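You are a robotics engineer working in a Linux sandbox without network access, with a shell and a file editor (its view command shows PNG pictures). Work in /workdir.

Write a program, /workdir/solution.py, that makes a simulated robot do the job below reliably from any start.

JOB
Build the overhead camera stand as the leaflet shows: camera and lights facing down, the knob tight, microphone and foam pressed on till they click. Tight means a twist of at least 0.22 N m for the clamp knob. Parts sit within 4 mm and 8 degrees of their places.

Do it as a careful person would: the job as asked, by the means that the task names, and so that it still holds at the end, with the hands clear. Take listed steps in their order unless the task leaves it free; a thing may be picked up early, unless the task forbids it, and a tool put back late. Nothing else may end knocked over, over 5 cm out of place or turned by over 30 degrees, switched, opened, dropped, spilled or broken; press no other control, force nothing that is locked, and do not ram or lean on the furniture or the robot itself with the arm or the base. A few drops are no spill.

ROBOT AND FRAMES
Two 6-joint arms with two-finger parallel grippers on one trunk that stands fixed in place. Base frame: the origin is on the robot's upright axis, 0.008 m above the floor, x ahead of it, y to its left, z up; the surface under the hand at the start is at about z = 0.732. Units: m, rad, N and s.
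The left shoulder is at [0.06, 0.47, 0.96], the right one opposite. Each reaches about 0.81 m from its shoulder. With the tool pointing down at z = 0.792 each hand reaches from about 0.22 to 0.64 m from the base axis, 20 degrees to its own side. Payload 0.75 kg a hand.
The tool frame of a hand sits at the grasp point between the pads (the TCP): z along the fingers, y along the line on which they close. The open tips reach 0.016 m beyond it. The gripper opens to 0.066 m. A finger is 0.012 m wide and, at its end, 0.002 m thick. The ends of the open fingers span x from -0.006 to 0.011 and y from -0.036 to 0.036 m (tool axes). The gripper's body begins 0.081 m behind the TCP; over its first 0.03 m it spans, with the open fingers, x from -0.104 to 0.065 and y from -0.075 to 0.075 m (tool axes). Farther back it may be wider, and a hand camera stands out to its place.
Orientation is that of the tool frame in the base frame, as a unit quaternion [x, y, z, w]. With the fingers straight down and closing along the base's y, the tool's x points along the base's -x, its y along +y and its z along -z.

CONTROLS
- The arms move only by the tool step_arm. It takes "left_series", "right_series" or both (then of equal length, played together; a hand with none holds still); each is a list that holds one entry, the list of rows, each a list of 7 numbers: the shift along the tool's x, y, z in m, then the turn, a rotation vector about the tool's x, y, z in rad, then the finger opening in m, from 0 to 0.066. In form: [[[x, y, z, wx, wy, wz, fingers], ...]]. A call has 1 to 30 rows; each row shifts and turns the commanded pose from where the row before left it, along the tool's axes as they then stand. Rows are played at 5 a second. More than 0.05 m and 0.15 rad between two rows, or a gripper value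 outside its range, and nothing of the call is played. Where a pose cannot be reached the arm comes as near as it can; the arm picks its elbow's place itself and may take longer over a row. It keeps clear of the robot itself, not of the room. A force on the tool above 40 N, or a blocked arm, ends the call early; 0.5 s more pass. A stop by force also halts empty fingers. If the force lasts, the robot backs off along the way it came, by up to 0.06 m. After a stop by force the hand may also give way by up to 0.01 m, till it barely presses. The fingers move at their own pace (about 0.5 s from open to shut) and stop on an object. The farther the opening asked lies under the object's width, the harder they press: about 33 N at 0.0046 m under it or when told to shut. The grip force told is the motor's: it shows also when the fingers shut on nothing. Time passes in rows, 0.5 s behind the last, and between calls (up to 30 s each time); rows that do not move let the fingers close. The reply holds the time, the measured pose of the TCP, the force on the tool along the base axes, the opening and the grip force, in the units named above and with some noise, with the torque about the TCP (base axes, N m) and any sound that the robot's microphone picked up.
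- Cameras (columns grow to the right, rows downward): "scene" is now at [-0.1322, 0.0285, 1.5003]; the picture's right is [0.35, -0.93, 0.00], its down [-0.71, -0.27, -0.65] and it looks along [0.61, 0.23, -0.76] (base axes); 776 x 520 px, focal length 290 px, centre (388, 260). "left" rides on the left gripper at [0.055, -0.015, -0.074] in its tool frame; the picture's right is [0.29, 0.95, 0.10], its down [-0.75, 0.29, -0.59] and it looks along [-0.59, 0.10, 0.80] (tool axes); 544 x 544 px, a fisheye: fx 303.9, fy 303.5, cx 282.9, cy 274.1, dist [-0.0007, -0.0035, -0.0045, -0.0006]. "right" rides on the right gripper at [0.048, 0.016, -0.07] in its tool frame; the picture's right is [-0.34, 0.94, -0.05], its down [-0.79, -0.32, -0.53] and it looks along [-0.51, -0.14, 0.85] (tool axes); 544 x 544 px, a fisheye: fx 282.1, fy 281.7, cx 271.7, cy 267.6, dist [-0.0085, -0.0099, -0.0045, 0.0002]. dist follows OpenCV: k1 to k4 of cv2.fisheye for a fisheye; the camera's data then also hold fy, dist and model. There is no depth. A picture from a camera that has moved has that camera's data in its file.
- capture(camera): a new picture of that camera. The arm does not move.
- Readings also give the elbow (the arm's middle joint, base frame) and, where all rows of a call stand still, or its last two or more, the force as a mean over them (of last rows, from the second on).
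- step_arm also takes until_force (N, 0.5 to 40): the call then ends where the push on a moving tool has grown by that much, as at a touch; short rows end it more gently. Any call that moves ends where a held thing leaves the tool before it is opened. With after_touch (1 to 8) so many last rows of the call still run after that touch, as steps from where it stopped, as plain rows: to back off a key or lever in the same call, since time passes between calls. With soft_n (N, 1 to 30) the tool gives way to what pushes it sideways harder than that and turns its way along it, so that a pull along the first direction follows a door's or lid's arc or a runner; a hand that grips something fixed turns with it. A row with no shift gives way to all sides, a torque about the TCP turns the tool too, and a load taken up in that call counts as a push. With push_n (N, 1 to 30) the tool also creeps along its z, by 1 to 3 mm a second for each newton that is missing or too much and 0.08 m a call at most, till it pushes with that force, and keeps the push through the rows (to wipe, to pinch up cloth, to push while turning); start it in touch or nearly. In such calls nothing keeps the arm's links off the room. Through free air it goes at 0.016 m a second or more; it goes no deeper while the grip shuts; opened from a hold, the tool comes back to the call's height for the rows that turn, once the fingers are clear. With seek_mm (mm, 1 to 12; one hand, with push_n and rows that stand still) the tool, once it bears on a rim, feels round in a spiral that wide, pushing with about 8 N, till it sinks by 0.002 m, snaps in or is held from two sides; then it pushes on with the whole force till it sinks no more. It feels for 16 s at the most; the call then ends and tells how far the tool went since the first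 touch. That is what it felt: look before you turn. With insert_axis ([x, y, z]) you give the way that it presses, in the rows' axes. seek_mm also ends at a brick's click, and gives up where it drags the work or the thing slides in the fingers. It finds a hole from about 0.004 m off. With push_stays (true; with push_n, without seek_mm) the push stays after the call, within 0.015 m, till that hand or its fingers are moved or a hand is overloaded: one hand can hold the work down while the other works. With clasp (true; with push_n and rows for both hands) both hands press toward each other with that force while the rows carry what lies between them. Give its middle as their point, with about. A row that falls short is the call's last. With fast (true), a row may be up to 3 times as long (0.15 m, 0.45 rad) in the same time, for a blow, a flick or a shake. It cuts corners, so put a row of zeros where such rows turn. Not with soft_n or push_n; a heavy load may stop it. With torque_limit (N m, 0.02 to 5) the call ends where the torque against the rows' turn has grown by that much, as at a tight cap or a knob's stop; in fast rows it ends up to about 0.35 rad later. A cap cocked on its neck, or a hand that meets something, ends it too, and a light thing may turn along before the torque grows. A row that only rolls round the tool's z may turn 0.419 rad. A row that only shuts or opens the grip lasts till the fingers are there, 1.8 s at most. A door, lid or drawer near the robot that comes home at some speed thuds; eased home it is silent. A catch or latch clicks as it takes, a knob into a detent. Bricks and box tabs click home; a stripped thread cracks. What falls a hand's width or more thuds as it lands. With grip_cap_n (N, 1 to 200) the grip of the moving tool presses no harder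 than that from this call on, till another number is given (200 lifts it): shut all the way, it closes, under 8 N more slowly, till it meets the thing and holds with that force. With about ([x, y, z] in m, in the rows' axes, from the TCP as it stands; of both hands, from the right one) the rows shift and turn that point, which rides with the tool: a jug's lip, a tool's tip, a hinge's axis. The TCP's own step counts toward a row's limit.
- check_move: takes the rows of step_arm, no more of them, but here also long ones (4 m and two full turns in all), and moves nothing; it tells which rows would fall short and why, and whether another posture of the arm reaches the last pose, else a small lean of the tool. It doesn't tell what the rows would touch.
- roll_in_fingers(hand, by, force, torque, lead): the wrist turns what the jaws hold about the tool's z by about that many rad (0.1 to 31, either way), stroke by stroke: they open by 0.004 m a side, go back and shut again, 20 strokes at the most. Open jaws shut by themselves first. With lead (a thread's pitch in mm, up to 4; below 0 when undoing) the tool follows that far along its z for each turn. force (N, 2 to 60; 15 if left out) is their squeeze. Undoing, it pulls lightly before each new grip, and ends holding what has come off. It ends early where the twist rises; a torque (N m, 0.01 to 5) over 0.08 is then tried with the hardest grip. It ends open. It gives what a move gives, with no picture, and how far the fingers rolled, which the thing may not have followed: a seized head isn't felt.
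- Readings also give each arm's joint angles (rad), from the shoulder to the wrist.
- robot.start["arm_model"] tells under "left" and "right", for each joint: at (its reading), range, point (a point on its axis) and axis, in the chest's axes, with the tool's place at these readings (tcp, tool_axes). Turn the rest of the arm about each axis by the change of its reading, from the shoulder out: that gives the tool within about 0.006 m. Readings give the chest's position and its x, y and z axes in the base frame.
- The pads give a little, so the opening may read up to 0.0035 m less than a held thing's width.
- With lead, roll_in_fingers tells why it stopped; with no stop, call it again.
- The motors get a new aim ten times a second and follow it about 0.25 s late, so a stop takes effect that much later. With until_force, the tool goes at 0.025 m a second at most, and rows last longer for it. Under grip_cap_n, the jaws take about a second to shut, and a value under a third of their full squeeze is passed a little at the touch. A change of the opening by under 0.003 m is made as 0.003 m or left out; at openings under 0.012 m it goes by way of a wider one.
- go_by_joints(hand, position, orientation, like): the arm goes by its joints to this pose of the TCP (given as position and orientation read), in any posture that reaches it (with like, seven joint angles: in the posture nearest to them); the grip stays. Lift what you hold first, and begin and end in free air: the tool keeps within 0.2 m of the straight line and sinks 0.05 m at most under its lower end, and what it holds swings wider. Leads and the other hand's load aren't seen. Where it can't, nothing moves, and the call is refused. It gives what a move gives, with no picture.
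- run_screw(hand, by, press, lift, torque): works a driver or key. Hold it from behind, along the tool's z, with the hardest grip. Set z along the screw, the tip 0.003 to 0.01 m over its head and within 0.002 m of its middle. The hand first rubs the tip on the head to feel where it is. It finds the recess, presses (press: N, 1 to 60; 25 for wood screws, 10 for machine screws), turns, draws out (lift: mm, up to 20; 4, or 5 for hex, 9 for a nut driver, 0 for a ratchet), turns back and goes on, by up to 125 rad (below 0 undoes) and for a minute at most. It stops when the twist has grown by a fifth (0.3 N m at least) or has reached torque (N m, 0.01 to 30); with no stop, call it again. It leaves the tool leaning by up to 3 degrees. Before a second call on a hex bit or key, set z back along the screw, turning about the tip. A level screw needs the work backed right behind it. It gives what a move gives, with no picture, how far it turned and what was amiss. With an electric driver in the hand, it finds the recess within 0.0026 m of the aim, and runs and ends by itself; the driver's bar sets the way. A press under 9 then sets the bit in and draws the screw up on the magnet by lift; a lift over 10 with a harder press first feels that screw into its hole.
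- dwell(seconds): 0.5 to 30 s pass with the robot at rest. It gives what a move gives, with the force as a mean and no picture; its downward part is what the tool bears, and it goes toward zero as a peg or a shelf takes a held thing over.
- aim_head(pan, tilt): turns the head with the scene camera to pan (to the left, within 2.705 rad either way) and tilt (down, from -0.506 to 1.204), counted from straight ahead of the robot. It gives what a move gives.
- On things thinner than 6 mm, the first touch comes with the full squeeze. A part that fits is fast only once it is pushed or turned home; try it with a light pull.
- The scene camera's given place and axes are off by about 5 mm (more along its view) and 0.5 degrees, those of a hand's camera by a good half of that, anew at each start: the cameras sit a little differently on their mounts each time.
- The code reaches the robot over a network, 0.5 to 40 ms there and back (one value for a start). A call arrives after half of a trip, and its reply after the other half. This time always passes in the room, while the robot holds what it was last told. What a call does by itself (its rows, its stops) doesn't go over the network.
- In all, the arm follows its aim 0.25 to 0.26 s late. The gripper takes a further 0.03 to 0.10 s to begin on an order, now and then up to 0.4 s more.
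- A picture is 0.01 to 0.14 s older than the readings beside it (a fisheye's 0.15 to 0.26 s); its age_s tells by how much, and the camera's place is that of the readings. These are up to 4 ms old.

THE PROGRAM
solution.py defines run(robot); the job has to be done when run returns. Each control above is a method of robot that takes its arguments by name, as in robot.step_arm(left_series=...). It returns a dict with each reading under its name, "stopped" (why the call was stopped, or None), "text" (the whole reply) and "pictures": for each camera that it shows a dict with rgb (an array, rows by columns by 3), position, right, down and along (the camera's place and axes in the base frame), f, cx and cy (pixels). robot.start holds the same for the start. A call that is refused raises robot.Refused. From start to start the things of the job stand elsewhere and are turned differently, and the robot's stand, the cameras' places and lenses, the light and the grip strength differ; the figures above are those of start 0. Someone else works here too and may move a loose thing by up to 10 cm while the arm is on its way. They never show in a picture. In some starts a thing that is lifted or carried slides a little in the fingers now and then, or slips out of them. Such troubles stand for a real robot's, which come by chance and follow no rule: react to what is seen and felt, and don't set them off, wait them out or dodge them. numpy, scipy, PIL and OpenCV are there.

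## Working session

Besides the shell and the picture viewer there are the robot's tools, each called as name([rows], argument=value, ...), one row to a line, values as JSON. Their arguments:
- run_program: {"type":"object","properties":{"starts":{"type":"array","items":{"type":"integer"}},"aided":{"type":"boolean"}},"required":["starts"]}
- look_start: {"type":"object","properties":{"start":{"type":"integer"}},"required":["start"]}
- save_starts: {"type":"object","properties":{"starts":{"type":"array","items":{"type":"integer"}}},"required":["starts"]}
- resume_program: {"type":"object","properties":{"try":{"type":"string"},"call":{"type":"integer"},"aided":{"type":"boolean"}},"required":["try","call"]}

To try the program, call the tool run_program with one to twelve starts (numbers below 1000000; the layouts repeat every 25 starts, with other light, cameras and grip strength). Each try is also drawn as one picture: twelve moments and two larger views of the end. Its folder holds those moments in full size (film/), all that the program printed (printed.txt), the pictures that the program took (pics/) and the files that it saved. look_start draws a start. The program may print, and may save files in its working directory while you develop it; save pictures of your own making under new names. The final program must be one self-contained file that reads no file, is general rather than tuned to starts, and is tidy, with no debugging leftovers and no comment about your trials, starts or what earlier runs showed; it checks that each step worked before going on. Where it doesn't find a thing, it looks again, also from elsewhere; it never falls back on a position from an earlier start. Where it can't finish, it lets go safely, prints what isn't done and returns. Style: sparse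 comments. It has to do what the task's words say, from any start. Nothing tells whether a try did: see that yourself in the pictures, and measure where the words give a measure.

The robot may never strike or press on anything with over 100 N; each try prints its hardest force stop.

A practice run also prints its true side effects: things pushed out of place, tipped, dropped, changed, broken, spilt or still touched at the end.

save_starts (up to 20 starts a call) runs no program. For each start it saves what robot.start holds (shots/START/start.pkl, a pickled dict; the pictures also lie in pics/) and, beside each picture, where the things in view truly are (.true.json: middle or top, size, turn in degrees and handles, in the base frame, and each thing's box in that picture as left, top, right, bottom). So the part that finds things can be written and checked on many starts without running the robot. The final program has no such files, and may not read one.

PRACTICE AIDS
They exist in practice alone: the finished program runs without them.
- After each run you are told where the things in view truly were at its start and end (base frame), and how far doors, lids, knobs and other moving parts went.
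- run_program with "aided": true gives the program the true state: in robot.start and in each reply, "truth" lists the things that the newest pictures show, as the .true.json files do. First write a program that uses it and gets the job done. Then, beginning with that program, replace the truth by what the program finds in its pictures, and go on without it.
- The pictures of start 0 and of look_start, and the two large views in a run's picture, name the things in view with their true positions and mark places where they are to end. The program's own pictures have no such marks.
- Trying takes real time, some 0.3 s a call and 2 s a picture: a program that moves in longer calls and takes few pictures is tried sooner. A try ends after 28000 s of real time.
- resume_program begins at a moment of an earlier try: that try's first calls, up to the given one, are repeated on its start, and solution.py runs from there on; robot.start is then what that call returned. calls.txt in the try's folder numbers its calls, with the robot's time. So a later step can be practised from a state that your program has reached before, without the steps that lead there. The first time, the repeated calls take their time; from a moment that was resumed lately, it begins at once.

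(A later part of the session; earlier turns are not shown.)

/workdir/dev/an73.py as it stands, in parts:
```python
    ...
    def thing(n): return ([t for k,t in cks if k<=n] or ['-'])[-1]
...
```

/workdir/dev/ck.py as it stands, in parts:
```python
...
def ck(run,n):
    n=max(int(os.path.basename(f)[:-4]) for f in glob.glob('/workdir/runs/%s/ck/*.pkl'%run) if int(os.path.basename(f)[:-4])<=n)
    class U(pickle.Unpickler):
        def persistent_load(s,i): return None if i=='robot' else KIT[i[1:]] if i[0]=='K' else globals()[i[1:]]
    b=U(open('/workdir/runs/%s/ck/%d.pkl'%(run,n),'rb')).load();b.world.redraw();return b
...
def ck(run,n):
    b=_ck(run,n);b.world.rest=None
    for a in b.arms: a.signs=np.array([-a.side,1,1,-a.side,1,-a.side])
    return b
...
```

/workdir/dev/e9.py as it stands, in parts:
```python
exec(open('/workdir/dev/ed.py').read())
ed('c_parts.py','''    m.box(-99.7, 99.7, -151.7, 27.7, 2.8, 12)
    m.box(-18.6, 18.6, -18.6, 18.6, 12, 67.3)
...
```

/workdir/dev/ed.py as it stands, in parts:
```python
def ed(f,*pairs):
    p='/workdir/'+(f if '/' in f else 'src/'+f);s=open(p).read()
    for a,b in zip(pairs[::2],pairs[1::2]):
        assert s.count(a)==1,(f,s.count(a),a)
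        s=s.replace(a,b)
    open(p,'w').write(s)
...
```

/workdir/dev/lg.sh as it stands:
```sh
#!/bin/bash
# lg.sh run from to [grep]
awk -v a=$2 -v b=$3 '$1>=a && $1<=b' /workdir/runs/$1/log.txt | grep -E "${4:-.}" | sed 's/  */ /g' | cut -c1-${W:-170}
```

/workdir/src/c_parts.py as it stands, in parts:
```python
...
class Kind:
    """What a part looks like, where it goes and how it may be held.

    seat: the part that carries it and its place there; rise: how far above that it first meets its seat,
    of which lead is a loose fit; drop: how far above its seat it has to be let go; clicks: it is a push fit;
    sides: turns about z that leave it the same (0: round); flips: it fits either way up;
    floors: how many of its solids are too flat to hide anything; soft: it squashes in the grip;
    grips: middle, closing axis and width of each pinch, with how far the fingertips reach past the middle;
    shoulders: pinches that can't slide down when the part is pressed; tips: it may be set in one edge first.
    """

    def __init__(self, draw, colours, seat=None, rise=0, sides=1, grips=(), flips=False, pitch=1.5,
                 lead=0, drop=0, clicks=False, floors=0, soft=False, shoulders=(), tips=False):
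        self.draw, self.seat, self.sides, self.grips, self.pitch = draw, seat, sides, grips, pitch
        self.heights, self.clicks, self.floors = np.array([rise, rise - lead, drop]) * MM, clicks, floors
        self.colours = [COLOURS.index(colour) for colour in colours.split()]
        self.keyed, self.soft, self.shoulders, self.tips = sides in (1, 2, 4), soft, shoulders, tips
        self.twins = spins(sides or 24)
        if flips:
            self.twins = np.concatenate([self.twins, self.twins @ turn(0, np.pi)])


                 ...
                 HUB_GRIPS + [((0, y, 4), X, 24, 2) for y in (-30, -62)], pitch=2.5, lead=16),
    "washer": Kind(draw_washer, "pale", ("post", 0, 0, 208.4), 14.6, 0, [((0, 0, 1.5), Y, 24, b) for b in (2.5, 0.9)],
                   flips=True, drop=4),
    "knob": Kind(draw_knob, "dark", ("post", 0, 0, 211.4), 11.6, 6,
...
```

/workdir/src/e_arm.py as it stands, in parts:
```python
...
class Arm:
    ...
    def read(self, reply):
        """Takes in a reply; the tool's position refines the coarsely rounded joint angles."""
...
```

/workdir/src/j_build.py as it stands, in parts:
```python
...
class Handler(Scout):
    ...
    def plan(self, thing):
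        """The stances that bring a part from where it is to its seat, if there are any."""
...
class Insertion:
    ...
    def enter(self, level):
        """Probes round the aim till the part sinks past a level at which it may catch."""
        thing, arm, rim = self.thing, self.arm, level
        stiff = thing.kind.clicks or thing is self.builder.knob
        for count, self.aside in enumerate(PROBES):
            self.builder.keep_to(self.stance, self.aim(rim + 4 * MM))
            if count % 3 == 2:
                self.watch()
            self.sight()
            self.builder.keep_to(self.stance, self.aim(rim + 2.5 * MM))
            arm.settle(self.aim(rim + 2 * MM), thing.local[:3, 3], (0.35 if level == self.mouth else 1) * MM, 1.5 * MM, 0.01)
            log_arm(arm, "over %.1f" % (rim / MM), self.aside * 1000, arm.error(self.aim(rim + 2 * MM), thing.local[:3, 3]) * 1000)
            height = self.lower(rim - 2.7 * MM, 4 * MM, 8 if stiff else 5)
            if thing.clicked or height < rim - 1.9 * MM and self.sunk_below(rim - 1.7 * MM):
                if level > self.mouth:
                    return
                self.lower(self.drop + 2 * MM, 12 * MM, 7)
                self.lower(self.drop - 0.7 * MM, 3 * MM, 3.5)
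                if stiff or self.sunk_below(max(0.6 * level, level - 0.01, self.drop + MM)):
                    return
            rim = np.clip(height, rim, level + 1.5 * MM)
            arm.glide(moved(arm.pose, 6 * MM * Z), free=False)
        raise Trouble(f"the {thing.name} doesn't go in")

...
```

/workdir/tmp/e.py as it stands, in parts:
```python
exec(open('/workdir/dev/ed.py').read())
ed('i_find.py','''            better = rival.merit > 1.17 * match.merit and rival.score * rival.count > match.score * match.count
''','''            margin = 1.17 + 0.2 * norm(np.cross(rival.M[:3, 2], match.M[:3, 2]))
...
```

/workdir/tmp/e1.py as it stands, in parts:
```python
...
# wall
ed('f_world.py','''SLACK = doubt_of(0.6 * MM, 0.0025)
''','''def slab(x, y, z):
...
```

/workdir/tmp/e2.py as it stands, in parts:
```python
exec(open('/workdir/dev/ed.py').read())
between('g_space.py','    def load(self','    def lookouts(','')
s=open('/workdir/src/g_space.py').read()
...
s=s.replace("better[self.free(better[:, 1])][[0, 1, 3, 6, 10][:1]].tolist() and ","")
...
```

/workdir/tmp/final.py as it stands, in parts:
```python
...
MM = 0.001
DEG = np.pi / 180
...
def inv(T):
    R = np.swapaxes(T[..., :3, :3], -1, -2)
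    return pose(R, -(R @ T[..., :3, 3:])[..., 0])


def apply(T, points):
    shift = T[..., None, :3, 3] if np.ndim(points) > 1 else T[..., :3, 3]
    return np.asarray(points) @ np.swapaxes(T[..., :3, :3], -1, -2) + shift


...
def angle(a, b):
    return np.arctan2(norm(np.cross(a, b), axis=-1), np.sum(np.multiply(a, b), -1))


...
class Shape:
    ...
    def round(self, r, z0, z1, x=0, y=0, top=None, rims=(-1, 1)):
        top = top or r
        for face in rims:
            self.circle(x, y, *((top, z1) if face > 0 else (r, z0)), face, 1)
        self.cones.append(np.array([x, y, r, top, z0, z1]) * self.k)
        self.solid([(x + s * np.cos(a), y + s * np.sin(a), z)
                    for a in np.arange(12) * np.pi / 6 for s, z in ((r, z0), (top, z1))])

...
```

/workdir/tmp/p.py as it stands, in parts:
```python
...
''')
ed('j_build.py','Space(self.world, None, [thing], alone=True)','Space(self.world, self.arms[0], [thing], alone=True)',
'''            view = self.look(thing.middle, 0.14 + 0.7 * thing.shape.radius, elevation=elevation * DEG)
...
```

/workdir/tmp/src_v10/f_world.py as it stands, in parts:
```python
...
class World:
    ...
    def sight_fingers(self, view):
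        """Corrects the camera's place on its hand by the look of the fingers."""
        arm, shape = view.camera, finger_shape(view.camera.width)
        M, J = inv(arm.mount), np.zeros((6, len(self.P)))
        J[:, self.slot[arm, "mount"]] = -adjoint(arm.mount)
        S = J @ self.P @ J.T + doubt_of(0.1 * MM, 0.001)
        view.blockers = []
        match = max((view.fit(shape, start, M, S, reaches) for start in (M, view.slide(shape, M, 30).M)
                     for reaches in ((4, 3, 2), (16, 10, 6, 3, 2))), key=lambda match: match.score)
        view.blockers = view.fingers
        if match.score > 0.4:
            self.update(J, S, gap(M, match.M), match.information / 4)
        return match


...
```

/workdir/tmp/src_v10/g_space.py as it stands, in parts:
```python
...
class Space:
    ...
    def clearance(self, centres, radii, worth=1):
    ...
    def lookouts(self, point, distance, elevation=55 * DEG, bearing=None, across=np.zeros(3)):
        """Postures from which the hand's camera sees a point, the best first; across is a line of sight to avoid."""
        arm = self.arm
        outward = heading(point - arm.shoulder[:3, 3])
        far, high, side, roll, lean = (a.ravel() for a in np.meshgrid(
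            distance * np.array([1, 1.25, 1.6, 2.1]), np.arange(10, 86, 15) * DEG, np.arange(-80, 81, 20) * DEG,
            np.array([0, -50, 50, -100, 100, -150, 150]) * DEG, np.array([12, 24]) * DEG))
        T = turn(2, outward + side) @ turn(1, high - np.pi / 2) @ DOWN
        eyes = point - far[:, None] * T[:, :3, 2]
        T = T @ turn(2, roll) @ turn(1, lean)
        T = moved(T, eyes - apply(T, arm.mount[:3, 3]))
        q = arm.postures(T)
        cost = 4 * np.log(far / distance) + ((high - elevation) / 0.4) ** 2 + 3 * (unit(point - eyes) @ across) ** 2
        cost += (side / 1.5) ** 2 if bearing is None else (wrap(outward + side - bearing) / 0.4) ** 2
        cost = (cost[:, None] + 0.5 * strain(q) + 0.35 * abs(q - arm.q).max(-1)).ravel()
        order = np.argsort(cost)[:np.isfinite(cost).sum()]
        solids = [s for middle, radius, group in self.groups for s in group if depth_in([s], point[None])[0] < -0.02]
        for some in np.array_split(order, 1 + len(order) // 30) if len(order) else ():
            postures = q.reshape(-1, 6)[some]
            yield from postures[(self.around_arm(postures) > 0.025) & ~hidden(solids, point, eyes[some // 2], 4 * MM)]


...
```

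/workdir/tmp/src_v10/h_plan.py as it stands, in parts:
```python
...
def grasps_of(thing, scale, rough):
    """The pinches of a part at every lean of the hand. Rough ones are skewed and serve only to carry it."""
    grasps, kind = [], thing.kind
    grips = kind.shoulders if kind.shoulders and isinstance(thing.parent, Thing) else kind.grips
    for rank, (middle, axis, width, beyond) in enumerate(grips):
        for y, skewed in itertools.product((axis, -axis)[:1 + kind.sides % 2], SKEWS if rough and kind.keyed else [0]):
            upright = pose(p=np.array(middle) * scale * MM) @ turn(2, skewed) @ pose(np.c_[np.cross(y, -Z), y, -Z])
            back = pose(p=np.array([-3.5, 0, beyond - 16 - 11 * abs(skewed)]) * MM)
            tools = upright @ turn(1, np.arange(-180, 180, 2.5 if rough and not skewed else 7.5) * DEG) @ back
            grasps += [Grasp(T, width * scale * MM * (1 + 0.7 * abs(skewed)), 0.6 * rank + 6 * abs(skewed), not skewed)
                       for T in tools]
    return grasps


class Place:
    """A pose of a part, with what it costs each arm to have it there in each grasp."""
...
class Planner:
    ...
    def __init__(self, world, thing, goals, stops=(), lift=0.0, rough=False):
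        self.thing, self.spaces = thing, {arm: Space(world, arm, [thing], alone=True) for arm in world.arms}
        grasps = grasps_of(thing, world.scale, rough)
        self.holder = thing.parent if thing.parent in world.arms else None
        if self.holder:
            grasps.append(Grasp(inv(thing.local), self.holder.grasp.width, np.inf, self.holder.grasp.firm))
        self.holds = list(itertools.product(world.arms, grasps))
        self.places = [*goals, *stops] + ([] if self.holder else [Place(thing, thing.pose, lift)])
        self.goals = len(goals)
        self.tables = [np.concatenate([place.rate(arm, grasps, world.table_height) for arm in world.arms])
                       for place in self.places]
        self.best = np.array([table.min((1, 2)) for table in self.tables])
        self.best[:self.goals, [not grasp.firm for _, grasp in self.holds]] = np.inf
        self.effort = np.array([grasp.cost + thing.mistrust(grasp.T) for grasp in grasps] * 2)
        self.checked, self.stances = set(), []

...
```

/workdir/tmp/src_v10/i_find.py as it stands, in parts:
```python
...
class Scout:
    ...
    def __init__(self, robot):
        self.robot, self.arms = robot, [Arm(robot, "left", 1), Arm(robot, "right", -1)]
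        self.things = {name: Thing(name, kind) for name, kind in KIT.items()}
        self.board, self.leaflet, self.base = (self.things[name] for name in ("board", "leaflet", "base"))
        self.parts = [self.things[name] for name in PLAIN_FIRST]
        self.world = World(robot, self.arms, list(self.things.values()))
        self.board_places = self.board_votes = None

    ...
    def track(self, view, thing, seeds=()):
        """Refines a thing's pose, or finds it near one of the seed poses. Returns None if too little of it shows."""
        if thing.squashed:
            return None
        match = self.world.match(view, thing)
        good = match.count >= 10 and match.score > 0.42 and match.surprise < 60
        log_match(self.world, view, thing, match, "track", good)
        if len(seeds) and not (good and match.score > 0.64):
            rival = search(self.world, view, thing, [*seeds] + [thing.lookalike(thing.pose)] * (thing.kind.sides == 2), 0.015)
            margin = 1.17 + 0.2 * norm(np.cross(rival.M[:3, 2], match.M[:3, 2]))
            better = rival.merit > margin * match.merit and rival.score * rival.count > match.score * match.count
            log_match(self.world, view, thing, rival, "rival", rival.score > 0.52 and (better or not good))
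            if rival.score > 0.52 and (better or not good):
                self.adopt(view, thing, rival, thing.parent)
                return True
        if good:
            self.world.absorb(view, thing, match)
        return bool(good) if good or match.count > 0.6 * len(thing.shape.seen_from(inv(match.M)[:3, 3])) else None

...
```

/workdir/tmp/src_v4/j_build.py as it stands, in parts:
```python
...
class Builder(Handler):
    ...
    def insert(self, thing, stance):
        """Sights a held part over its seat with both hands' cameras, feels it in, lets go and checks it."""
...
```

```bash
cd /workdir && W=200 dev/lg.sh 045_start161 128 2000 "plan|TROUBLE|=====|EVENT|closed|misfit washer|at part" | cut -c1-190 | head -90
```

```text
137 ===== post t 264 cpu 4
147 plan post ((left [0.576 0.119 0.760] lean 37 w 20 3.1) (left [0.461 -0.017 0.763] lean 52 w 20 2.7))
156 l at part [-0.0 0.3 -0.5 3.9 1.0 2.7] F [-2.9 2.6 1.5] w 33.9 
157 l closed 19.82 F [-2.0 1.8 3.1] w 19.1 
160 in hand vs plan [0.6 0.3 1.1 4.7 0.1 -3.8]
160 plan post ((left [0.461 -0.017 0.763] lean 52 w 20 2.7))
201 ===== yoke t 352 cpu 10
212 plan yoke ((left [0.598 0.236 0.757] lean 22 w 14 0.6) (left [0.461 -0.017 0.911] lean 23 w 14 1.3))
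224 l at part [-0.0 -0.3 -0.5 -6.4 -3.9 6.0] F [-1.7 0.1 0.7] w 28.1 
225 l closed 13.87 F [-2.8 0.8 2.0] w 13.3 
228 in hand vs plan [0.4 0.0 -0.0 7.4 -8.8 2.6]
228 plan yoke ((left [0.461 -0.017 0.911] lean 22 w 14 1.5))
273 ===== spacer t 447 cpu 23
284 plan spacer ((right [0.440 -0.150 0.750] lean 23 w 28 1.4) (right [0.460 -0.017 0.933] lean 22 w 28 1.5))
297 r at part [0.0 0.3 0.7 8.3 -2.2 0.1] F [-0.5 -0.1 -1.3] w 42.1 
298 r closed 27.78 F [-0.900 -0.600 0.500] w 26.5 
301 in hand vs plan [-0.2 0.0 0.5 2.3 7.5 -1.9]
301 plan spacer ((right [0.460 -0.017 0.933] lean 22 w 28 1.6))
339 ===== boom t 530 cpu 31
350 plan boom ((right [0.392 -0.388 0.751] lean 30 w 28 0.9) (right [0.460 -0.017 0.948] lean 30 w 28 1))
359 r at part [-0.5 0.1 0.2 2.7 3.9 -0.3] F [1.7 -1.8 1.4] w 41.7 
360 r closed 27.76 F [-0.7 -0.3 3.2] w 26.9 
363 in hand vs plan [0.2 -0.0 0.5 -4.8 -4.9 1.3]
363 plan boom ((right [0.460 -0.017 0.948] lean 30 w 28 1))
412 ===== washer t 629 cpu 47
423 misfit washer 233.4 -212.8 1.0
423 plan washer ((left [0.437 0.216 0.757] lean 30 w 24 1.2) (left [0.460 -0.017 0.969] lean 30 w 24 1.8))
435 l at part [0.6 -0.4 0.5 -4.5 -1.7 -4.7] F [0.7 0.3 -2.5] w 37.8 
436 l closed 23.8 F [4.1 -1.5 0.1] w 21.1 
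439 in hand vs plan [-2.5 -1.8 0.2 -1.3 -1.4 4.8]
439 plan washer ((left [0.460 -0.017 0.972] lean 30 w 24 1.5))
440 EVENT thud stopped in row 27 (left hand): the held thing left the tool; the commanded pose is now the measured one
441 TROUBLE the left arm stopped: stopped in row 27 (left hand): the held thing left the tool; the commanded pose is now the measured one
444 ===== washer t 677 cpu 51
461 misfit washer 193.3 -220.7 1.0
461 plan washer ((left [0.530 0.164 0.749] lean 1 w 24 6.5) (left [0.444 0.179 0.750] lean 0 w 24 3.2) (left [0.444 0.179 0.750] lean 12 w 24 5.8) (left [0.335 -0.059 0.763] lean 12 w 24 9.9
470 l at part [0.1 0.1 -0.6 1.3 1.4 -0.0] F [1.3 0.0 0.8] w 37.8 
471 l closed 23.8 F [3.9 -2.3 6.3] w 22.6 
474 in hand vs plan [0.3 0.2 0.3 1.8 7.0 0.9]
474 plan washer ((left [0.444 0.179 0.750] lean 0 w 24 3.8) (left [0.444 0.179 0.750] lean 12 w 24 5.8) (left [0.335 -0.059 0.763] lean 12 w 24 9.9) (right [0.335 -0.059 0.763] lean 18 w 24 
486 ===== washer t 796 cpu 425
495 misfit washer 196.2 -219.9 1.7
495 plan washer ((left [0.444 0.179 0.750] lean 6 w 24 6.9) (left [0.351 0.058 0.763] lean 7 w 24 11.3) (right [0.351 0.058 0.763] lean 18 w 24 11.3) (right [0.461 -0.017 0.969] lean 18 w 24
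506 l at part [-0.2 -0.1 -0.6 -1.7 -3.3 -2.5] F [0.100 0.600 0.700] w 37.4 
507 l closed 23.8 F [0.400 -0.900 0.300] w 21.1 
510 in hand vs plan [0.0 -0.9 -0.6 12.3 5.0 -4.0]
510 plan washer ((left [0.351 0.058 0.763] lean 8 w 24 9) (right [0.351 0.058 0.763] lean 18 w 24 11.3) (right [0.461 -0.017 0.969] lean 18 w 24 2.3))
520 ===== washer t 903 cpu 788
532 misfit washer 131.3 -206.7 0.8
532 plan washer ((right [0.351 0.056 0.763] lean 12 w 24 10.5) (right [0.561 -0.129 0.750] lean 12 w 24 5.8) (right [0.561 -0.129 0.750] lean 18 w 24 7.3) (right [0.460 -0.017 0.969] lean 18
551 r at part [-0.5 -0.9 -1.8 6.3 -2.4 3.5] F [-1.5 -2.2 3.1] w 37.8 
552 r closed 23.8 F [0.9 0.7 1.6] w 21.1 
555 in hand vs plan [-0.7 0.6 -1.2 4.8 6.2 4.4]
555 plan washer ((right [0.561 -0.129 0.750] lean 13 w 24 3.1) (right [0.561 -0.129 0.750] lean 18 w 24 7.3) (right [0.460 -0.018 0.969] lean 18 w 24 3.4))
574 ===== washer t 1143 cpu 1199
583 misfit washer 151.6 -219.4 0.4
583 plan washer ((right [0.564 -0.128 0.750] lean 7 w 24 7.7) (right [0.444 -0.206 0.751] lean 7 w 24 4.7) (right [0.444 -0.206 0.751] lean 18 w 24 7.3) (right [0.460 -0.018 0.970] lean 18 w
593 r at part [-0.3 0.1 -0.9 -1.9 -7.4 0.4] F [-0.800 0.400 -0.400] w 37.8 
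594 r closed 23.8 F [6.6 4.3 1.7] w 22.2 
597 in hand vs plan [-0.2 0.2 -0.2 1.0 3.0 0.2]
597 plan washer ((right [0.444 -0.206 0.751] lean 8 w 24 4.4) (right [0.444 -0.206 0.751] lean 18 w 24 7.3) (right [0.460 -0.018 0.970] lean 18 w 24 3.3))
608 ===== washer t 1254 cpu 1427
617 misfit washer 188.4 -218.2 0.9
617 plan washer ((right [0.445 -0.205 0.751] lean 14 w 24 6.5) (right [0.460 -0.018 0.969] lean 15 w 24 5.5))
630 r at part [-1.3 -1.0 -1.8 -1.7 -1.6 5.4] F [-1.3 -1.7 7.3] w 37.8 
631 r closed 23.8 F [-1.8 -0.6 6.2] w 21.1 
634 in hand vs plan [-1.1 0.7 -2.0 3.2 4.5 -2.1]
634 plan washer ((right [0.561 -0.129 0.751] lean 15 w 24 2.3) (right [0.561 -0.129 0.751] lean 15 w 24 6.5) (right [0.460 -0.018 0.969] lean 15 w 24 5.6))
636 EVENT None stopped in row 19 (right hand): the held thing left the tool; the commanded pose is now the measured one
637 TROUBLE the right arm stopped: stopped in row 19 (right hand): the held thing left the tool; the commanded pose is now the measured one
640 ===== washer t 1340 cpu 1473
661 misfit washer 182.3 -219.1 1.3
661 plan washer ((right [0.536 -0.184 0.750] lean 2 w 24 5.6) (right [0.442 -0.201 0.751] lean 2 w 24 3.6) (right [0.442 -0.201 0.751] lean 18 w 24 7.3) (right [0.460 -0.018 0.969] lean 18 w
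670 r at part [-0.5 -0.5 -0.1 -2.7 0.4 -2.9] F [1.1 0.4 2.8] w 37.8 
671 r closed 23.8 F [0.0 0.4 6.5] w 21.5 
674 in hand vs plan [-0.4 0.3 0.2 -15.5 -14.0 -0.2]
674 plan washer ((right [0.442 -0.201 0.751] lean 1 w 24 3.9) (right [0.442 -0.201 0.751] lean 18 w 24 7.3) (right [0.460 -0.018 0.969] lean 18 w 24 2.9))
686 ===== washer t 1459 cpu 1659
695 misfit washer 183.2 -218.2 0.9
695 plan washer ((right [0.444 -0.200 0.751] lean 14 w 24 6.3) (right [0.460 -0.018 0.969] lean 15 w 24 5.5))
708 r at part [-0.7 -0.9 -1.6 1.3 -0.2 3.8] F [-2.2 -0.6 5.0] w 37.8 
709 r closed 23.8 F [-1.5 -0.7 5.8] w 21.1 
712 in hand vs plan [-0.4 0.1 -1.8 2.2 5.7 2.9]
712 plan washer ((right [0.460 -0.018 0.969] lean 16 w 24 5.1))
762 TROUBLE the washer or its place has shifted
767 ===== washer t 1574 cpu 1682
767 plan washer ((right [0.460 -0.016 0.969] lean 26 w 24 0.9))
781 TROUBLE the washer or its place has shifted
786 ===== washer t 1600 cpu 1685
811 misfit washer 184.5 -219.8 0.5
```

```bash
cd /workdir && W=170 dev/lg.sh 045_start161 708 790 | grep -v "see .* \(base\|spacer\|yoke\|boom\|post\) " | head -70;  W=200 dev/lg.sh 045_start161 790 2000 "plan|TROUBLE|=====|EVENT|closed|misfit washer|at part" | cut -c1-190 | head -40
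```

```text
708 r at part [-0.7 -0.9 -1.6 1.3 -0.2 3.8] F [-2.2 -0.6 5.0] w 37.8 
709 r closed 23.8 F [-1.5 -0.7 5.8] w 21.1 
712 see 305 r washer track ok 0.80 n56 s3 [-0.1 2.8 -0.5 6.3 9.2 0.1]
712 in hand vs plan [-0.4 0.1 -1.8 2.2 5.7 2.9]
712 plan washer ((right [0.460 -0.018 0.969] lean 16 w 24 5.1))
717 see 306 r washer track ok 0.61 n57 s0 [0.1 0.1 0.4 -5.5 -6.7 0.0]
717 see 307 r washer rival BAD 0.66 n52 s0 [0.2 0.0 -0.0 -35.5 -135.6 3.5]
724 see 311 r washer track ok 0.64 n57 s0 [-0.0 0.1 0.5 -1.1 -3.0 0.0]
724 see 312 r washer rival BAD 0.64 n57 s0 [-0.0 0.2 0.8 8.6 -15.7 17.7]
725 see 321 l washer track ok 0.81 n64 s2 [0.1 -0.3 -0.3 9.4 20.4 -0.4]
734 r over 14.5 [0.000 0.000 0.000] [-0.1 -1.0 -3.5 -0.1 -9.4 1.6] F [1.0 1.7 1.7] w 21.1 
735 r h 15.9 [-1.4 -0.4 -7.2 -9.3 10.7 0.2] F [6.3 7.2 2.7] w 21.1 
739 see 322 r washer track ok 0.61 n57 s0 [-0.1 0.0 0.2 -0.2 -4.6 0.0]
739 see 323 r washer rival BAD 0.63 n56 s0 [-0.0 0.1 0.5 18.5 -58.1 -2.6]
740 see 332 l washer track ok 0.76 n65 s0 [0.0 -0.1 -0.1 -2.7 7.2 -0.2]
749 r over 16.0 [0.000 0.000 0.000] [-1.0 -1.4 -4.3 -4.6 2.9 -0.0] F [-3.5 -2.5 -0.5] w 21.1 
750 r h 18.3 [-0.6 -1.1 -4.8 -10.2 8.0 -1.7] F [5.7 7.4 2.4] w 21.1 
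751 r h 15.8 [-0.2 -0.6 1.8 -1.9 1.5 -3.0] F [6.2 7.8 2.5] w 21.1 
752 r h 12.3 [-0.3 -0.5 -5.9 -9.4 8.1 -3.2] F [3.7 5.0 0.9] w 21.1 
753 r h 9.8 [-0.5 -0.2 -1.8 -4.3 4.2 2.9] F [1.8 2.5 1.7] w 21.1 
755 see 333 r washer track ok 0.61 n45 s0 [0.1 0.0 0.1 -0.7 -3.3 0.0]
755 see 334 r washer rival BAD 0.68 n59 s0 [0.1 -0.2 -0.6 -54.1 -20.9 -202.9]
755 entered 0.5 11.7 0.3
756 r h 5.0 [0.0 0.2 -7.2 -11.4 4.6 1.9] F [0.9 3.3 -1.1] w 21.1 
757 r h 2.5 [-0.3 -1.2 -4.8 -10.3 7.2 -0.8] F [0.7 -0.1 2.0] w 21.1 
758 r h -0.0 [-0.4 -1.2 -5.0 -8.4 5.8 -0.8] F [-0.8 0.5 1.5] w 21.1 
759 r h 2.3 [-0.4 -1.4 -5.6 -6.2 3.6 0.4] F [-5.4 -6.0 -2.1] w 21.1 
761 see 338 r washer track ok 0.57 n45 s0 [-0.2 -0.0 0.1 -10.9 -7.2 -0.0]
761 see 339 r washer rival ok 0.71 n45 s0 [0.1 -0.2 -1.0 -65.7 -246.9 103.8]
761 entered 0.4 5.8 11.8
762 TROUBLE the washer or its place has shifted
767 see 344 r washer track ok 0.56 n50 s0 [0.1 0.2 0.7 16.1 11.5 -0.0]
767 see 345 r washer rival BAD 0.65 n52 s0 [0.5 0.5 3.8 -409.8 90.9 -65.1]
767 ===== washer t 1574 cpu 1682
767 plan washer ((right [0.460 -0.016 0.969] lean 26 w 24 0.9))
773 see 346 r washer track ok 0.69 n50 s0 [0.1 0.1 -0.3 1.5 2.8 -0.0]
780 see 350 r washer track ok 0.58 n51 s1 [-0.3 -0.2 0.3 9.4 8.0 0.0]
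780 see 351 r washer rival ok 0.69 n61 s0 [-0.2 -0.3 1.9 254.0 -36.8 117.3]
781 see 360 l washer track ok 0.73 n47 s2 [0.2 0.3 0.9 -31.1 8.7 -0.3]
781 TROUBLE the washer or its place has shifted
786 see 361 r washer track ok 0.69 n55 s0 [0.1 0.2 -0.1 -3.1 -1.3 -0.0]
786 ===== washer t 1600 cpu 1685
811 misfit washer 184.5 -219.8 0.5
811 plan washer ((right [0.442 -0.201 0.751] lean 10 w 24 5.5) (right [0.441 -0.203 0.751] lean 10 w 24 5.2) (right [0.441 -0.203 0.751] lean 18 w 24 7.3) (right [0.459 -0.017 0.969] lean 17
820 r at part [-0.5 -0.4 -0.5 0.8 -1.4 -0.9] F [-4.1 -2.5 3.6] w 37.8 
821 r closed 23.81 F [-3.5 -2.7 1.7] w 21.1 
824 in hand vs plan [1.4 2.8 0.9 -12.7 3.7 -1.9]
824 plan washer ()
836 ===== washer t 1710 cpu 1834
845 misfit washer 185.4 -219.7 0.2
845 plan washer ((right [0.442 -0.203 0.751] lean 17 w 24 7.2) (right [0.459 -0.017 0.970] lean 17 w 24 4.1))
856 r at part [0.3 -0.1 -0.8 1.2 -1.2 -4.2] F [-0.6 -0.5 3.4] w 37.8 
857 r closed 23.81 F [0.700 0.800 1.200] w 21.1 
858 EVENT None stopped in row 5 (right hand): the held thing left the tool; the commanded pose is now the measured one
859 TROUBLE the right arm stopped: stopped in row 5 (right hand): the held thing left the tool; the commanded pose is now the measured one
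862 ===== washer t 1770 cpu 1913
879 misfit washer 183.1 -220.2 0.8
879 plan washer ((right [0.445 -0.200 0.750] lean 2 w 24 4.6) (right [0.442 -0.204 0.751] lean 2 w 24 3.6) (right [0.442 -0.204 0.751] lean 18 w 24 7.3) (right [0.460 -0.017 0.969] lean 17 w
892 r at part [1.3 0.1 -0.1 -3.0 -5.4 -4.2] F [-1.000 -0.500 0.100] w 37.8 
893 r closed 23.81 F [-0.1 -0.1 1.4] w 22.2 
896 in hand vs plan [0.5 -0.6 0.3 -8.0 -6.5 -6.0]
896 plan washer ((right [0.442 -0.204 0.751] lean 2 w 24 4.3) (right [0.442 -0.204 0.751] lean 18 w 24 7.3) (right [0.460 -0.017 0.969] lean 17 w 24 4))
908 ===== washer t 1898 cpu 2184
917 misfit washer 185.9 -219.8 1.6
917 plan washer ((right [0.440 -0.203 0.751] lean 21 w 24 7.7) (right [0.460 -0.017 0.970] lean 23 w 24 1.4))
933 TROUBLE the fingers don't get round the washer
936 ===== washer t 1941 cpu 2192
945 misfit washer 186.1 -220.0 0.4
945 plan washer ((right [0.441 -0.203 0.750] lean 0 w 24 3.8) (right [0.442 -0.203 0.751] lean 0 w 24 3.2) (right [0.442 -0.203 0.751] lean 18 w 24 7.3) (right [0.460 -0.017 0.970] lean 17 w
954 r at part [-0.2 -0.2 -0.8 -6.2 3.0 1.6] F [0.800 0.400 1.100] w 37.8 
955 r closed 23.81 F [0.400 -0.900 1.000] w 21.1 
958 in hand vs plan [0.0 -0.1 -1.1 -17.0 -23.1 2.9]
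958 plan washer ((right [0.442 -0.203 0.751] lean 2 w 24 1.9) (right [0.442 -0.203 0.751] lean 18 w 24 7.3) (right [0.460 -0.017 0.970] lean 17 w 24 3.9))
974 ===== END t 2061 cpu 2479
```

```bash
cd /workdir && for r in runs/03[1-6]* runs/043*; do awk -v r=$(basename $r) '/=====/{cur=$3} cur=="washer" && /entered/{s=s" | "$3" "$4" "$5} cur=="washer" && /TROUBLE/{s=s" TROUBLE:"$4"_"$5"_"$6} END{print r, s}' $r/log.txt; done | cut -c1-200 | awk 'NF>10 || /TROUBLE/'; cat runs/03[1-6]*/log.txt runs/043*/log.txt | grep TROUBLE | cut -d' ' -f2- | sed 's/row [0-9]*/row/; s/left/X/g; s/right/X/g' | cut -c1-100 | sort | uniq -c | sort -rn | head -40
```

```text
031_start79  TROUBLE:fingers_didn't_close | 0.9 6.6 1.1 | 0.3 3.7 0.3
031_start92  TROUBLE:left_arm_stopped:
035_start89  TROUBLE:washer_or_its | 0.2 10.0 0.3 | 0.8 10.2 1.2 | 0.2 10.2 0.2 | 0.4 10.4 0.4 | 1.2 12.0 0.6 | 1.1 10.9 1.1 | 0.6 10.9 0.4 | 1.3 10.3 1.0 | 0.7 10.3 0.4 | 0.8 10.7 1.6 TROUBLE:washer_
036_start129  TROUBLE:left_arm_stopped: | 0.8 9.7 0.0 | 1.0 0.8 0.2
036_start135  | 0.6 10.5 29.1 TROUBLE:washer_or_its | 0.2 8.0 0.3 | 0.8 6.5 0.5
     31 TROUBLE no grasp brings it to its place
     24 TROUBLE the X arm stopped: stopped in row (X hand): the held thing X the tool; the commanded pose is
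     16 TROUBLE no free way for the X arm
     15 TROUBLE the microphone gives way without a click
     14 TROUBLE the stand isn't where it was
      4 TROUBLE the washer or its place has shifted
      4 TROUBLE the foam isn't where it was
      3 TROUBLE the post isn't where it was
      3 TROUBLE the microphone isn't where it was
      3 TROUBLE the fingers didn't close well on the post
      3 TROUBLE the battery or its place has shifted
      2 TROUBLE the weight isn't where it was
      2 TROUBLE the microphone or its place has shifted
      2 TROUBLE the fingers don't get round the post
      2 TROUBLE the fingers didn't close well on the microphone
      2 TROUBLE the boom isn't where it was
      2 TROUBLE the X arm stopped: stopped in row (X hand): the arm was blocked; the commanded pose is now t
      1 TROUBLE the spacer or its place has shifted
      1 TROUBLE the spacer isn't where it was
      1 TROUBLE the post or its place has shifted
      1 TROUBLE the post doesn't go in
      1 TROUBLE the knob or its place has shifted
      1 TROUBLE the foam or its place has shifted
      1 TROUBLE the fingers met something at the microphone
      1 TROUBLE the fingers don't get round the weight
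      1 TROUBLE the fingers didn't close well on the weight
      1 TROUBLE the fingers didn't close well on the washer
      1 TROUBLE the camera isn't where it was
      1 TROUBLE the battery isn't where it was
      1 TROUBLE the X arm can't reach there
```

```bash
cd /workdir && grep "=====\|TROUBLE" runs/035_start89/log.txt | grep -n "" | sed -n 4,14p | cut -c1-120; a=$(grep "===== washer" runs/035_start89/log.txt | head -1 | cut -d' ' -f1); W=150 dev/lg.sh 035_start89 $a $((a+110)) | grep -v "see .* \(base\|spacer\|yoke\|boom\|post\|knob\|light\|battery\|camera\|weight\|foam\|microphone\) \|board" | tail -62
```

```text
4:283 ===== boom t 393 cpu 58
5:355 ===== washer t 497 cpu 77
6:394 TROUBLE the washer or its place has shifted
7:399 ===== washer t 562 cpu 83
8:530 TROUBLE the washer or its place has shifted
9:535 ===== washer t 693 cpu 91
10:561 TROUBLE no grasp brings it to its place
11:563 ===== washer t 757 cpu 114
12:612 TROUBLE the washer or its place has shifted
13:617 ===== washer t 844 cpu 126
14:649 ===== knob t 893 cpu 129
355 misfit boom 0.4 0.9 2.0
355 misfit boom 0.4 0.9 2.0
355 ===== washer t 497 cpu 77
362 see 227 l washer recognise foot 13 ok 0.81 n82 s0 [0.6 0.2 1.0 -23.9 19.0 -0.9]
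366 see 230 l washer track ok 0.72 n87 s0 [-0.1 -0.0 -0.6 27.8 -9.0 0.2]
366 see 231 l washer dispute 0.01 ok 0.72 n87 s0 [0.1 -0.0 0.2 5.2 1.4 0.8]
366 misfit washer 208.8 -207.4 0.5
366 plan washer ((left [0.433 0.286 0.763] lean 14 w 23 0.3) (left [0.475 0.081 0.970] lean 15 w 23 1.1))
371 see 232 l washer track ok 0.83 n66 s0 [-0.3 -0.1 0.5 0.0 -0.4 0.0]
374 see 233 l washer track ok 0.73 n66 s0 [0.0 -0.3 -0.1 1.6 -0.4 -0.0]
377 l at part [0.6 0.1 -0.0 -4.1 -0.5 -1.8] F [-1.000 0.000 0.100] w 37.0 
378 l closed 23.3 F [-0.400 -0.400 0.100] w 20.9 
381 see 234 l washer track ok 0.61 n59 s0 [-0.5 0.1 0.7 -7.0 -3.8 0.0]
381 see 235 l washer rival BAD 0.67 n52 s0 [-0.5 0.1 0.8 -32.1 6.1 28.9]
381 in hand vs plan [-0.1 -0.2 0.7 -2.4 -2.9 3.5]
381 plan washer ((left [0.475 0.081 0.973] lean 15 w 23 0.8))
386 see 236 l washer track ok 0.57 n57 s0 [0.0 0.3 0.5 -0.1 -1.5 0.0]
386 see 237 l washer rival BAD 0.59 n59 s0 [0.1 0.4 0.9 13.8 -21.1 -1.6]
393 see 241 l washer track ok 0.53 n57 s0 [0.0 -0.0 -0.0 -5.2 0.6 0.0]
393 see 242 l washer rival ok 0.64 n54 s0 [-0.0 -0.1 -0.4 -473.1 38.6 110.9]
394 see 251 r washer track BAD 0.18 n27 s0 [-0.0 -0.0 0.2 36.7 -20.3 0.0]
394 TROUBLE the washer or its place has shifted
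398 see 252 l washer track ok 0.66 n54 s0 [-0.0 0.0 0.0 2.9 -4.0 -0.0]
399 ===== washer t 562 cpu 83
399 plan washer ((left [0.475 0.081 0.970] lean 41 w 23 3.5))
405 see 253 l washer track ok 0.68 n53 s0 [0.0 0.0 -0.8 -4.6 -5.7 0.0]
412 see 257 l washer track ok 0.61 n53 s0 [-0.0 -0.0 0.1 -2.1 -6.1 0.0]
412 see 258 l washer rival BAD 0.71 n52 s0 [0.3 -0.3 2.0 436.4 271.0 -45.3]
413 see 267 r washer track BAD 0.22 n20 s0 [-0.0 -0.1 0.5 -0.4 -8.5 0.0]
415 l over 14.2 [0.000 0.000 0.000] [-0.2 -0.2 0.9 -1.6 -3.0 1.2] F [1.3 -2.5 -0.8] w 20.9 
416 l h 11.3 [0.4 0.8 -0.5 3.3 3.0 -3.0] F [4.3 -6.5 1.0] w 20.9 
417 l h 9.3 [1.2 -0.1 -3.0 1.7 2.0 -6.8] F [1.0 -1.5 -1.1] w 20.9 
418 l h 7.3 [-0.3 -0.1 -2.3 5.2 4.7 -6.5] F [2.0 -3.6 2.1] w 20.9 
420 see 268 l washer track ok 0.84 n33 s0 [0.1 -0.0 0.3 -0.2 3.2 -0.0]
420 entered 0.2 10.0 0.3
421 l h 4.9 [-1.6 0.4 -5.2 2.0 19.5 1.2] F [2.2 -4.3 9.3] w 20.9 
422 l h 7.0 [0.2 0.0 -3.1 2.6 11.1 -6.0] F [-2.7 3.1 1.9] w 20.9 
423 l h 4.5 [-1.0 -0.5 -5.5 -3.1 16.0 -1.7] F [-2.2 2.1 6.0] w 20.9 
425 see 273 l washer track ok 0.69 n41 s0 [0.1 -0.0 0.1 2.5 5.5 -0.0]
425 entered 0.8 10.2 1.2
429 see 278 l washer track ok 0.64 n54 s0 [-0.0 0.1 -0.2 -8.5 -3.3 -0.0]
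429 see 279 l washer rival BAD 0.72 n52 s0 [0.2 -0.3 1.5 433.3 258.7 -46.8]
430 see 288 r washer track BAD 0.31 n17 s1 [0.0 -0.2 1.0 3.5 -9.0 -0.0]
431 l over 14.2 [0.000 0.000 0.000] [0.1 -0.1 0.3 -0.1 -5.0 -0.3] F [-0.200 -0.800 1.200] w 20.9 
432 l h 11.9 [0.5 0.7 -2.6 5.7 3.2 -3.8] F [3.6 -6.7 2.2] w 20.9 
433 l h 9.9 [0.3 0.5 0.0 1.6 3.4 -1.1] F [2.7 -5.1 3.7] w 20.9 
435 see 289 l washer track ok 0.72 n41 s0 [-0.0 -0.0 0.1 -1.7 0.6 -0.0]
435 entered 0.2 10.2 0.2
436 l h 4.9 [-1.0 0.5 -5.3 -0.6 13.8 1.0] F [0.1 -0.6 7.2] w 20.9 
437 l h 7.2 [0.4 -0.4 -3.1 -2.4 6.8 -2.8] F [-3.9 3.0 3.7] w 20.9 
439 see 294 l washer track ok 0.79 n39 s0 [0.0 -0.0 0.1 -5.5 4.4 -0.0]
439 entered 0.4 10.4 0.4
445 see 298 l washer track ok 0.63 n54 s0 [-0.0 -0.0 -0.2 -0.1 -3.5 0.0]
445 see 299 l washer rival BAD 0.71 n60 s0 [0.0 0.0 -0.5 359.8 242.2 -29.9]
446 see 308 r washer track BAD 0.22 n22 s1 [0.0 -0.3 1.0 6.0 -3.1 0.0]
455 l over 14.2 [0.000 0.000 0.000] [-1.1 1.3 0.7 0.2 6.6 4.8] F [-1.8 1.2 0.5] w 20.9 
456 l h 11.4 [-1.1 0.8 -4.0 8.2 12.1 3.7] F [3.9 -6.9 2.4] w 20.9 
457 l h 8.9 [-1.6 0.7 -6.6 9.0 19.6 0.4] F [-4.0 2.6 6.3] w 20.9 
461 see 309 l washer track ok 0.60 n54 s0 [-0.0 -0.0 0.0 2.1 -7.0 0.0]
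461 see 310 l washer rival BAD 0.68 n52 s0 [0.2 -0.2 1.1 419.4 282.1 -44.0]
462 see 319 r washer track BAD 0.24 n22 s0 [-0.1 -0.2 0.4 3.9 0.9 -0.0]
```

```bash
cd /workdir && python3 - <<'E'
import sys; sys.path.insert(0,'dev')
from ed import *
ed('i_find.py','margin = 1.17 + 0.2 *','margin = 1.17 + 0.6 *',
 'self.robot, self.arms = robot, [Arm(robot, "left", 1), Arm(robot, "right", -1)]','self.arms = [Arm(robot, "left", 1), Arm(robot, "right", -1)]')
ed('f_world.py','''match.information / 4)
        return match
''','''match.information / 4)
''')
ed('g_space.py','for middle, radius, group in self.groups for s in group','for _, _, group in self.groups for s in group')
ed('j_build.py','max(0.6 * level, level - 0.01, self.drop + MM)','max(0.6 * (level + self.drop), level - 0.01)')
ed('c_parts.py','''14.6, 0, [((0, 0, 1.5), Y, 24, b) for b in (2.5, 0.9)],
                   flips=True, drop=4),''','''14.6, 0,
                   [((0, 0, 1.5), Y, 24, *tips) for tips in ((2.5, 0), (0.9, 0), (0.9, -4), (0.9, 4))], flips=True, drop=4),''',
'''with how far the fingertips reach past the middle;
''','''with how far the fingertips reach past the middle
    and, if need be, beside it;
''')
ed('h_plan.py','(middle, axis, width, beyond) in','(middle, axis, width, beyond, *beside) in','np.array([-3.5, 0, beyond','np.array([sum(beside) - 3.5, 0, beyond',
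'''        self.places = [*goals, *stops] + ([] if self.holder else [Place(thing, thing.pose, lift)])
''','''        sunk = np.clip(-self.spaces[world.arms[0]].clearance(apply(thing.pose, thing.shape.points), 0), 0, 1.5 * MM)
        self.places = [*goals, *stops] + ([] if self.holder else [Place(thing, thing.pose, lift, sunk)])
''')
E
./mk.sh dev/main.py; ls runs/045_start161/ck | tr '\n' ' '; cat > dev/an75.py <<'E'
exec(open('/workdir/dev/ck.py').read())
import time
for n in map(int,sys.argv[2:]):
    b=ck(sys.argv[1],n);t=b.things['washer']
    for a in b.arms: a.gripped=0
    t0=time.time();S=b.plan(t)
    print(n,'%.0fs'%(time.time()-t0),[(s.arm.name,s.T[:3,3].round(3).tolist(),'lean %.0f'%(angle((s.T@s.grasp.T)[:3,2],-Z)/DEG),'pt',(apply(inv(s.grasp.T),t.shape.middle)/MM).round(1).tolist(),round(float(s.cost),1)) for s in S],flush=True)
E
timeout 550 python3 dev/an75.py 045_start161 486 574 608
```

```text
137.pkl 201.pkl 273.pkl 339.pkl 412.pkl 444.pkl 486.pkl 520.pkl 574.pkl 608.pkl 640.pkl 686.pkl 767.pkl 786.pkl 836.pkl 862.pkl 908.pkl 936.pkl 486 3s [('left', [0.445, 0.179, 0.75], 'lean 30', 'pt', [7.5, 0.0, 15.1], 5.0), ('left', [0.461, -0.017, 0.969], 'lean 30', 'pt', [7.5, 0.0, 15.1], 1.4)]
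574 3s [('right', [0.563, -0.129, 0.75], 'lean 23', 'pt', [7.5, 0.0, 15.1], 4.4), ('right', [0.46, -0.017, 0.969], 'lean 23', 'pt', [7.5, 0.0, 15.1], 1.1)]
608 4s [('right', [0.445, -0.206, 0.751], 'lean 30', 'pt', [7.5, 0.0, 15.1], 4.8), ('right', [0.46, -0.018, 0.969], 'lean 30', 'pt', [7.5, 0.0, 15.1], 1.2)]
```

```bash
cd /workdir && tail -2 runs/045_start161/calls.txt | cut -c1-150; echo '{"ck": "/workdir/runs/045_start161/ck/444.pkl"}' > tmp/resume.json
```

```text
973 2060.2 s go_by_joints
974 2061.3 s step_arm
```

resume_program(try="045_start161", call=444)

```text
start 161: the program ran to its end; ended at 2313 s after 1060 calls; force stops 0; side effects: none; picture: runs/046_start161/film.png
truly, at the start (base frame, m): stand base middle [0.403, -0.009, 0.785], turned -97.0 degrees; post middle [0.542, -0.04, 0.762], turned -67.0 degrees; lamp yoke middle [0.56, 0.24, 0.77], turned -94.0 degrees; spacer block middle [0.444, -0.149, 0.759], turned 159.0 degrees; boom middle [0.37, -0.388, 0.768], turned -89.0 degrees; washer middle [0.439, 0.216, 0.76], turned 61.0 degrees; counterweight middle [0.374, 0.169, 0.761], turned -130.0 degrees; camera middle [0.566, -0.228, 0.766], turned -35.0 degrees; puck light middle [0.649, 0.248, 0.762], turned 64.0 degrees; puck light middle [0.446, 0.311, 0.766], turned 141.0 degrees; spare battery middle [0.59, -0.319, 0.761], turned -26.0 degrees; clamp knob middle [0.297, 0.14, 0.757], turned -86.0 degrees; microphone middle [0.404, -0.151, 0.761], turned 83.0 degrees; foam windshield middle [0.265, -0.135, 0.756], turned -93.0 degrees; camera stand board middle [0.46, -0.022, 0.752], turned -94.0 degrees
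truly, at the end (base frame, m): stand base middle [0.403, -0.008, 0.785], turned -97.0 degrees; post middle [0.464, -0.016, 0.874], turned -7.0 degrees; lamp yoke middle [0.422, -0.01, 0.923], turned -98.0 degrees; spacer block middle [0.463, -0.016, 0.941], turned 82.0 degrees; boom middle [0.436, -0.012, 0.964], turned -99.0 degrees; washer middle [0.463, -0.017, 0.972], turned -118.0 degrees; counterweight middle [0.518, -0.025, 0.966], turned 13.0 degrees; camera middle [0.365, -0.002, 0.964], turned -98.0 degrees; puck light middle [0.4, 0.074, 0.924], turned -68.0 degrees; puck light middle [0.379, -0.084, 0.924], turned 5.0 degrees; spare battery middle [0.457, -0.077, 0.774], turned 82.0 degrees; clamp knob middle [0.463, -0.016, 0.983], turned -103.0 degrees; microphone middle [0.416, -0.009, 0.975], turned 124.0 degrees; foam windshield middle [0.416, -0.009, 0.995], turned 88.0 degrees
The stand is built.
```

```bash
cd /workdir && W=160 dev/lg.sh 046_start161 455 520 | grep -v "see .* \(base\|spacer\|yoke\|boom\|post\|knob\|light\|battery\|camera\|weight\|foam\|microphone\) \|board\|misfit boom" | head -40; grep "TROUBLE\|EVENT" runs/046_start161/log.txt | cut -c1-140; cat dev/exp2.py | head -40
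```

```text
457 see 7 l washer recognise foot 5 ok 0.80 n75 s0 [-0.4 0.4 -1.3 -67.1 -113.7 1.9]
461 see 10 l washer track ok 0.86 n86 s0 [-0.2 0.0 -0.3 6.0 -15.1 0.1]
461 see 11 l washer dispute 0.01 ok 0.86 n87 s0 [-0.3 0.1 -0.5 -2.4 -9.8 -0.2]
461 misfit washer 233.9 -221.2 0.8
461 plan washer ((left [0.507 0.213 0.752] lean 31 w 24 6) (left [0.461 -0.017 0.972] lean 30 w 24 1.4))
466 see 12 l washer track ok 0.83 n88 s0 [-0.0 -0.3 -0.7 1.6 -13.1 0.0]
469 see 13 l washer track ok 0.85 n88 s0 [-0.2 0.5 -0.5 -1.2 -4.0 0.0]
470 l at part [-0.1 0.0 -0.5 1.3 -3.8 1.0] F [-3.8 1.6 0.6] w 37.8 
471 l closed 23.8 F [-3.0 1.7 1.9] w 21.1 
474 see 14 l washer track ok 0.63 n78 s2 [-1.7 1.6 -0.0 -5.5 7.9 -0.0]
474 see 15 l washer rival BAD 0.64 n78 s0 [-2.0 1.9 -0.3 -10.2 5.9 -0.3]
474 in hand vs plan [-2.4 1.5 1.1 -2.2 9.3 -3.0]
474 plan washer ((left [0.461 -0.017 0.972] lean 30 w 24 1.4))
479 see 16 l washer track ok 0.75 n78 s0 [0.0 0.0 -0.1 -3.3 -2.7 0.0]
486 see 22 l washer track ok 0.78 n80 s0 [-0.3 -0.3 0.2 -6.7 2.2 0.0]
487 see 33 r washer track ok 0.76 n32 s0 [-0.1 0.0 0.0 -2.6 -1.2 0.1]
495 l over 14.5 [0.000 0.000 0.000] [-0.1 0.0 -0.9 0.0 -0.4 0.4] F [-2.1 0.6 -0.3] w 21.1 
496 l h 13.4 [-0.2 0.4 -4.2 2.7 -0.7 0.1] F [4.9 -5.7 1.9] w 21.1 
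497 l h 10.9 [-0.1 -0.3 0.7 1.3 0.7 -0.6] F [4.7 -5.4 0.8] w 21.1 
499 see 34 l washer track ok 0.72 n66 s0 [-0.1 -0.1 0.1 -0.4 0.0 0.0]
499 entered 0.6 10.0 0.1
500 l h 5.0 [0.6 1.0 1.0 1.5 -1.9 2.4] F [-0.9 -0.4 1.6] w 21.1 
501 l h 2.3 [-0.6 1.0 -0.1 3.2 2.7 -2.2] F [4.0 -5.9 0.9] w 21.1 
503 see 40 l washer track ok 0.75 n51 s0 [0.1 0.2 -0.1 0.8 -0.0 -0.0]
503 entered 0.6 1.5 0.3
508 see 51 l washer track ok 0.76 n65 s1 [-0.2 -0.4 0.6 22.4 2.3 0.0]
509 see 57 r washer track ok 0.84 n43 s1 [0.2 0.5 -0.7 4.9 0.7 0.1]
509 misfit washer 0.2 0.0 1.6
509 misfit washer 0.2 0.0 1.6
509 ===== knob t 759 cpu 12
520 misfit knob 222.2 -222.5 47.0
520 plan knob ((left [0.301 0.138 0.749] lean 17 w 33 1) (left [0.460 -0.017 0.972] lean 45 w 33 2))
1311 TROUBLE the microphone slid in the fingers
1312 EVENT None stopped (right hand): the held thing left the tool; the commanded pose is now the measured one
1374 EVENT snap None
1470 EVENT snap None
def run(robot):
    r = Recorder(robot)
    b = restore('/workdir/runs/036_start130/ck/1471.pkl', r)
    t = b.things['microphone']; cfg = {}
    def show(tag, arm, start):
        rep = r.capture(camera='scene')
        print(tag, 'dq', ((arm.q - start) * 1000).round(1), 'p', ((arm.pinch - apply(arm.frames(start)[-1], PINCH)) * 1000).round(1), 'F', arm.force, arm.reply.get('heard', ''), [(np.round(np.array(x['centre']) * 1000).astype(int).tolist(), x.get('tilt')) for x in rep['truth'] if x['name'] in ('microphone',)])
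    def press(thing, slide):
        arm = thing.parent; start = arm.q.copy(); aim = start.copy()
        print(arm.name, 'lean', angle(arm.pose[:3, 2], -Z) / DEG, arm.q, cfg); show(0, arm, start)
        for force in range(3, cfg['top'] + 1, 3):
            if not thing.clicked and arm.force[2] < 28:
                sag, band = arm.play(arm.q)
                lead = twists(arm.frames(arm.q), arm.pinch)[:3].T @ (-force * Z) / STIFFNESS
                aim += cfg['gain'] * (start - arm.q); aim[1] = arm.q[1] + band[1]
                arm.send(np.linspace(arm.command, aim - sag + lead, 4)[1:])
                show(force, arm, start)
    b.press = press
    for c in (dict(gain=0, top=12), dict(gain=0.8, top=12), dict(gain=0.8, top=12, body=1), dict(gain=0.8, top=30)):
        cfg.clear(); cfg.update(c); t.tried = []
        keep = t.kind.shoulders
        if 'body' in c: t.kind.shoulders = ()
        if not t.clicked: b.advance(t)
        t.kind.shoulders = keep
```

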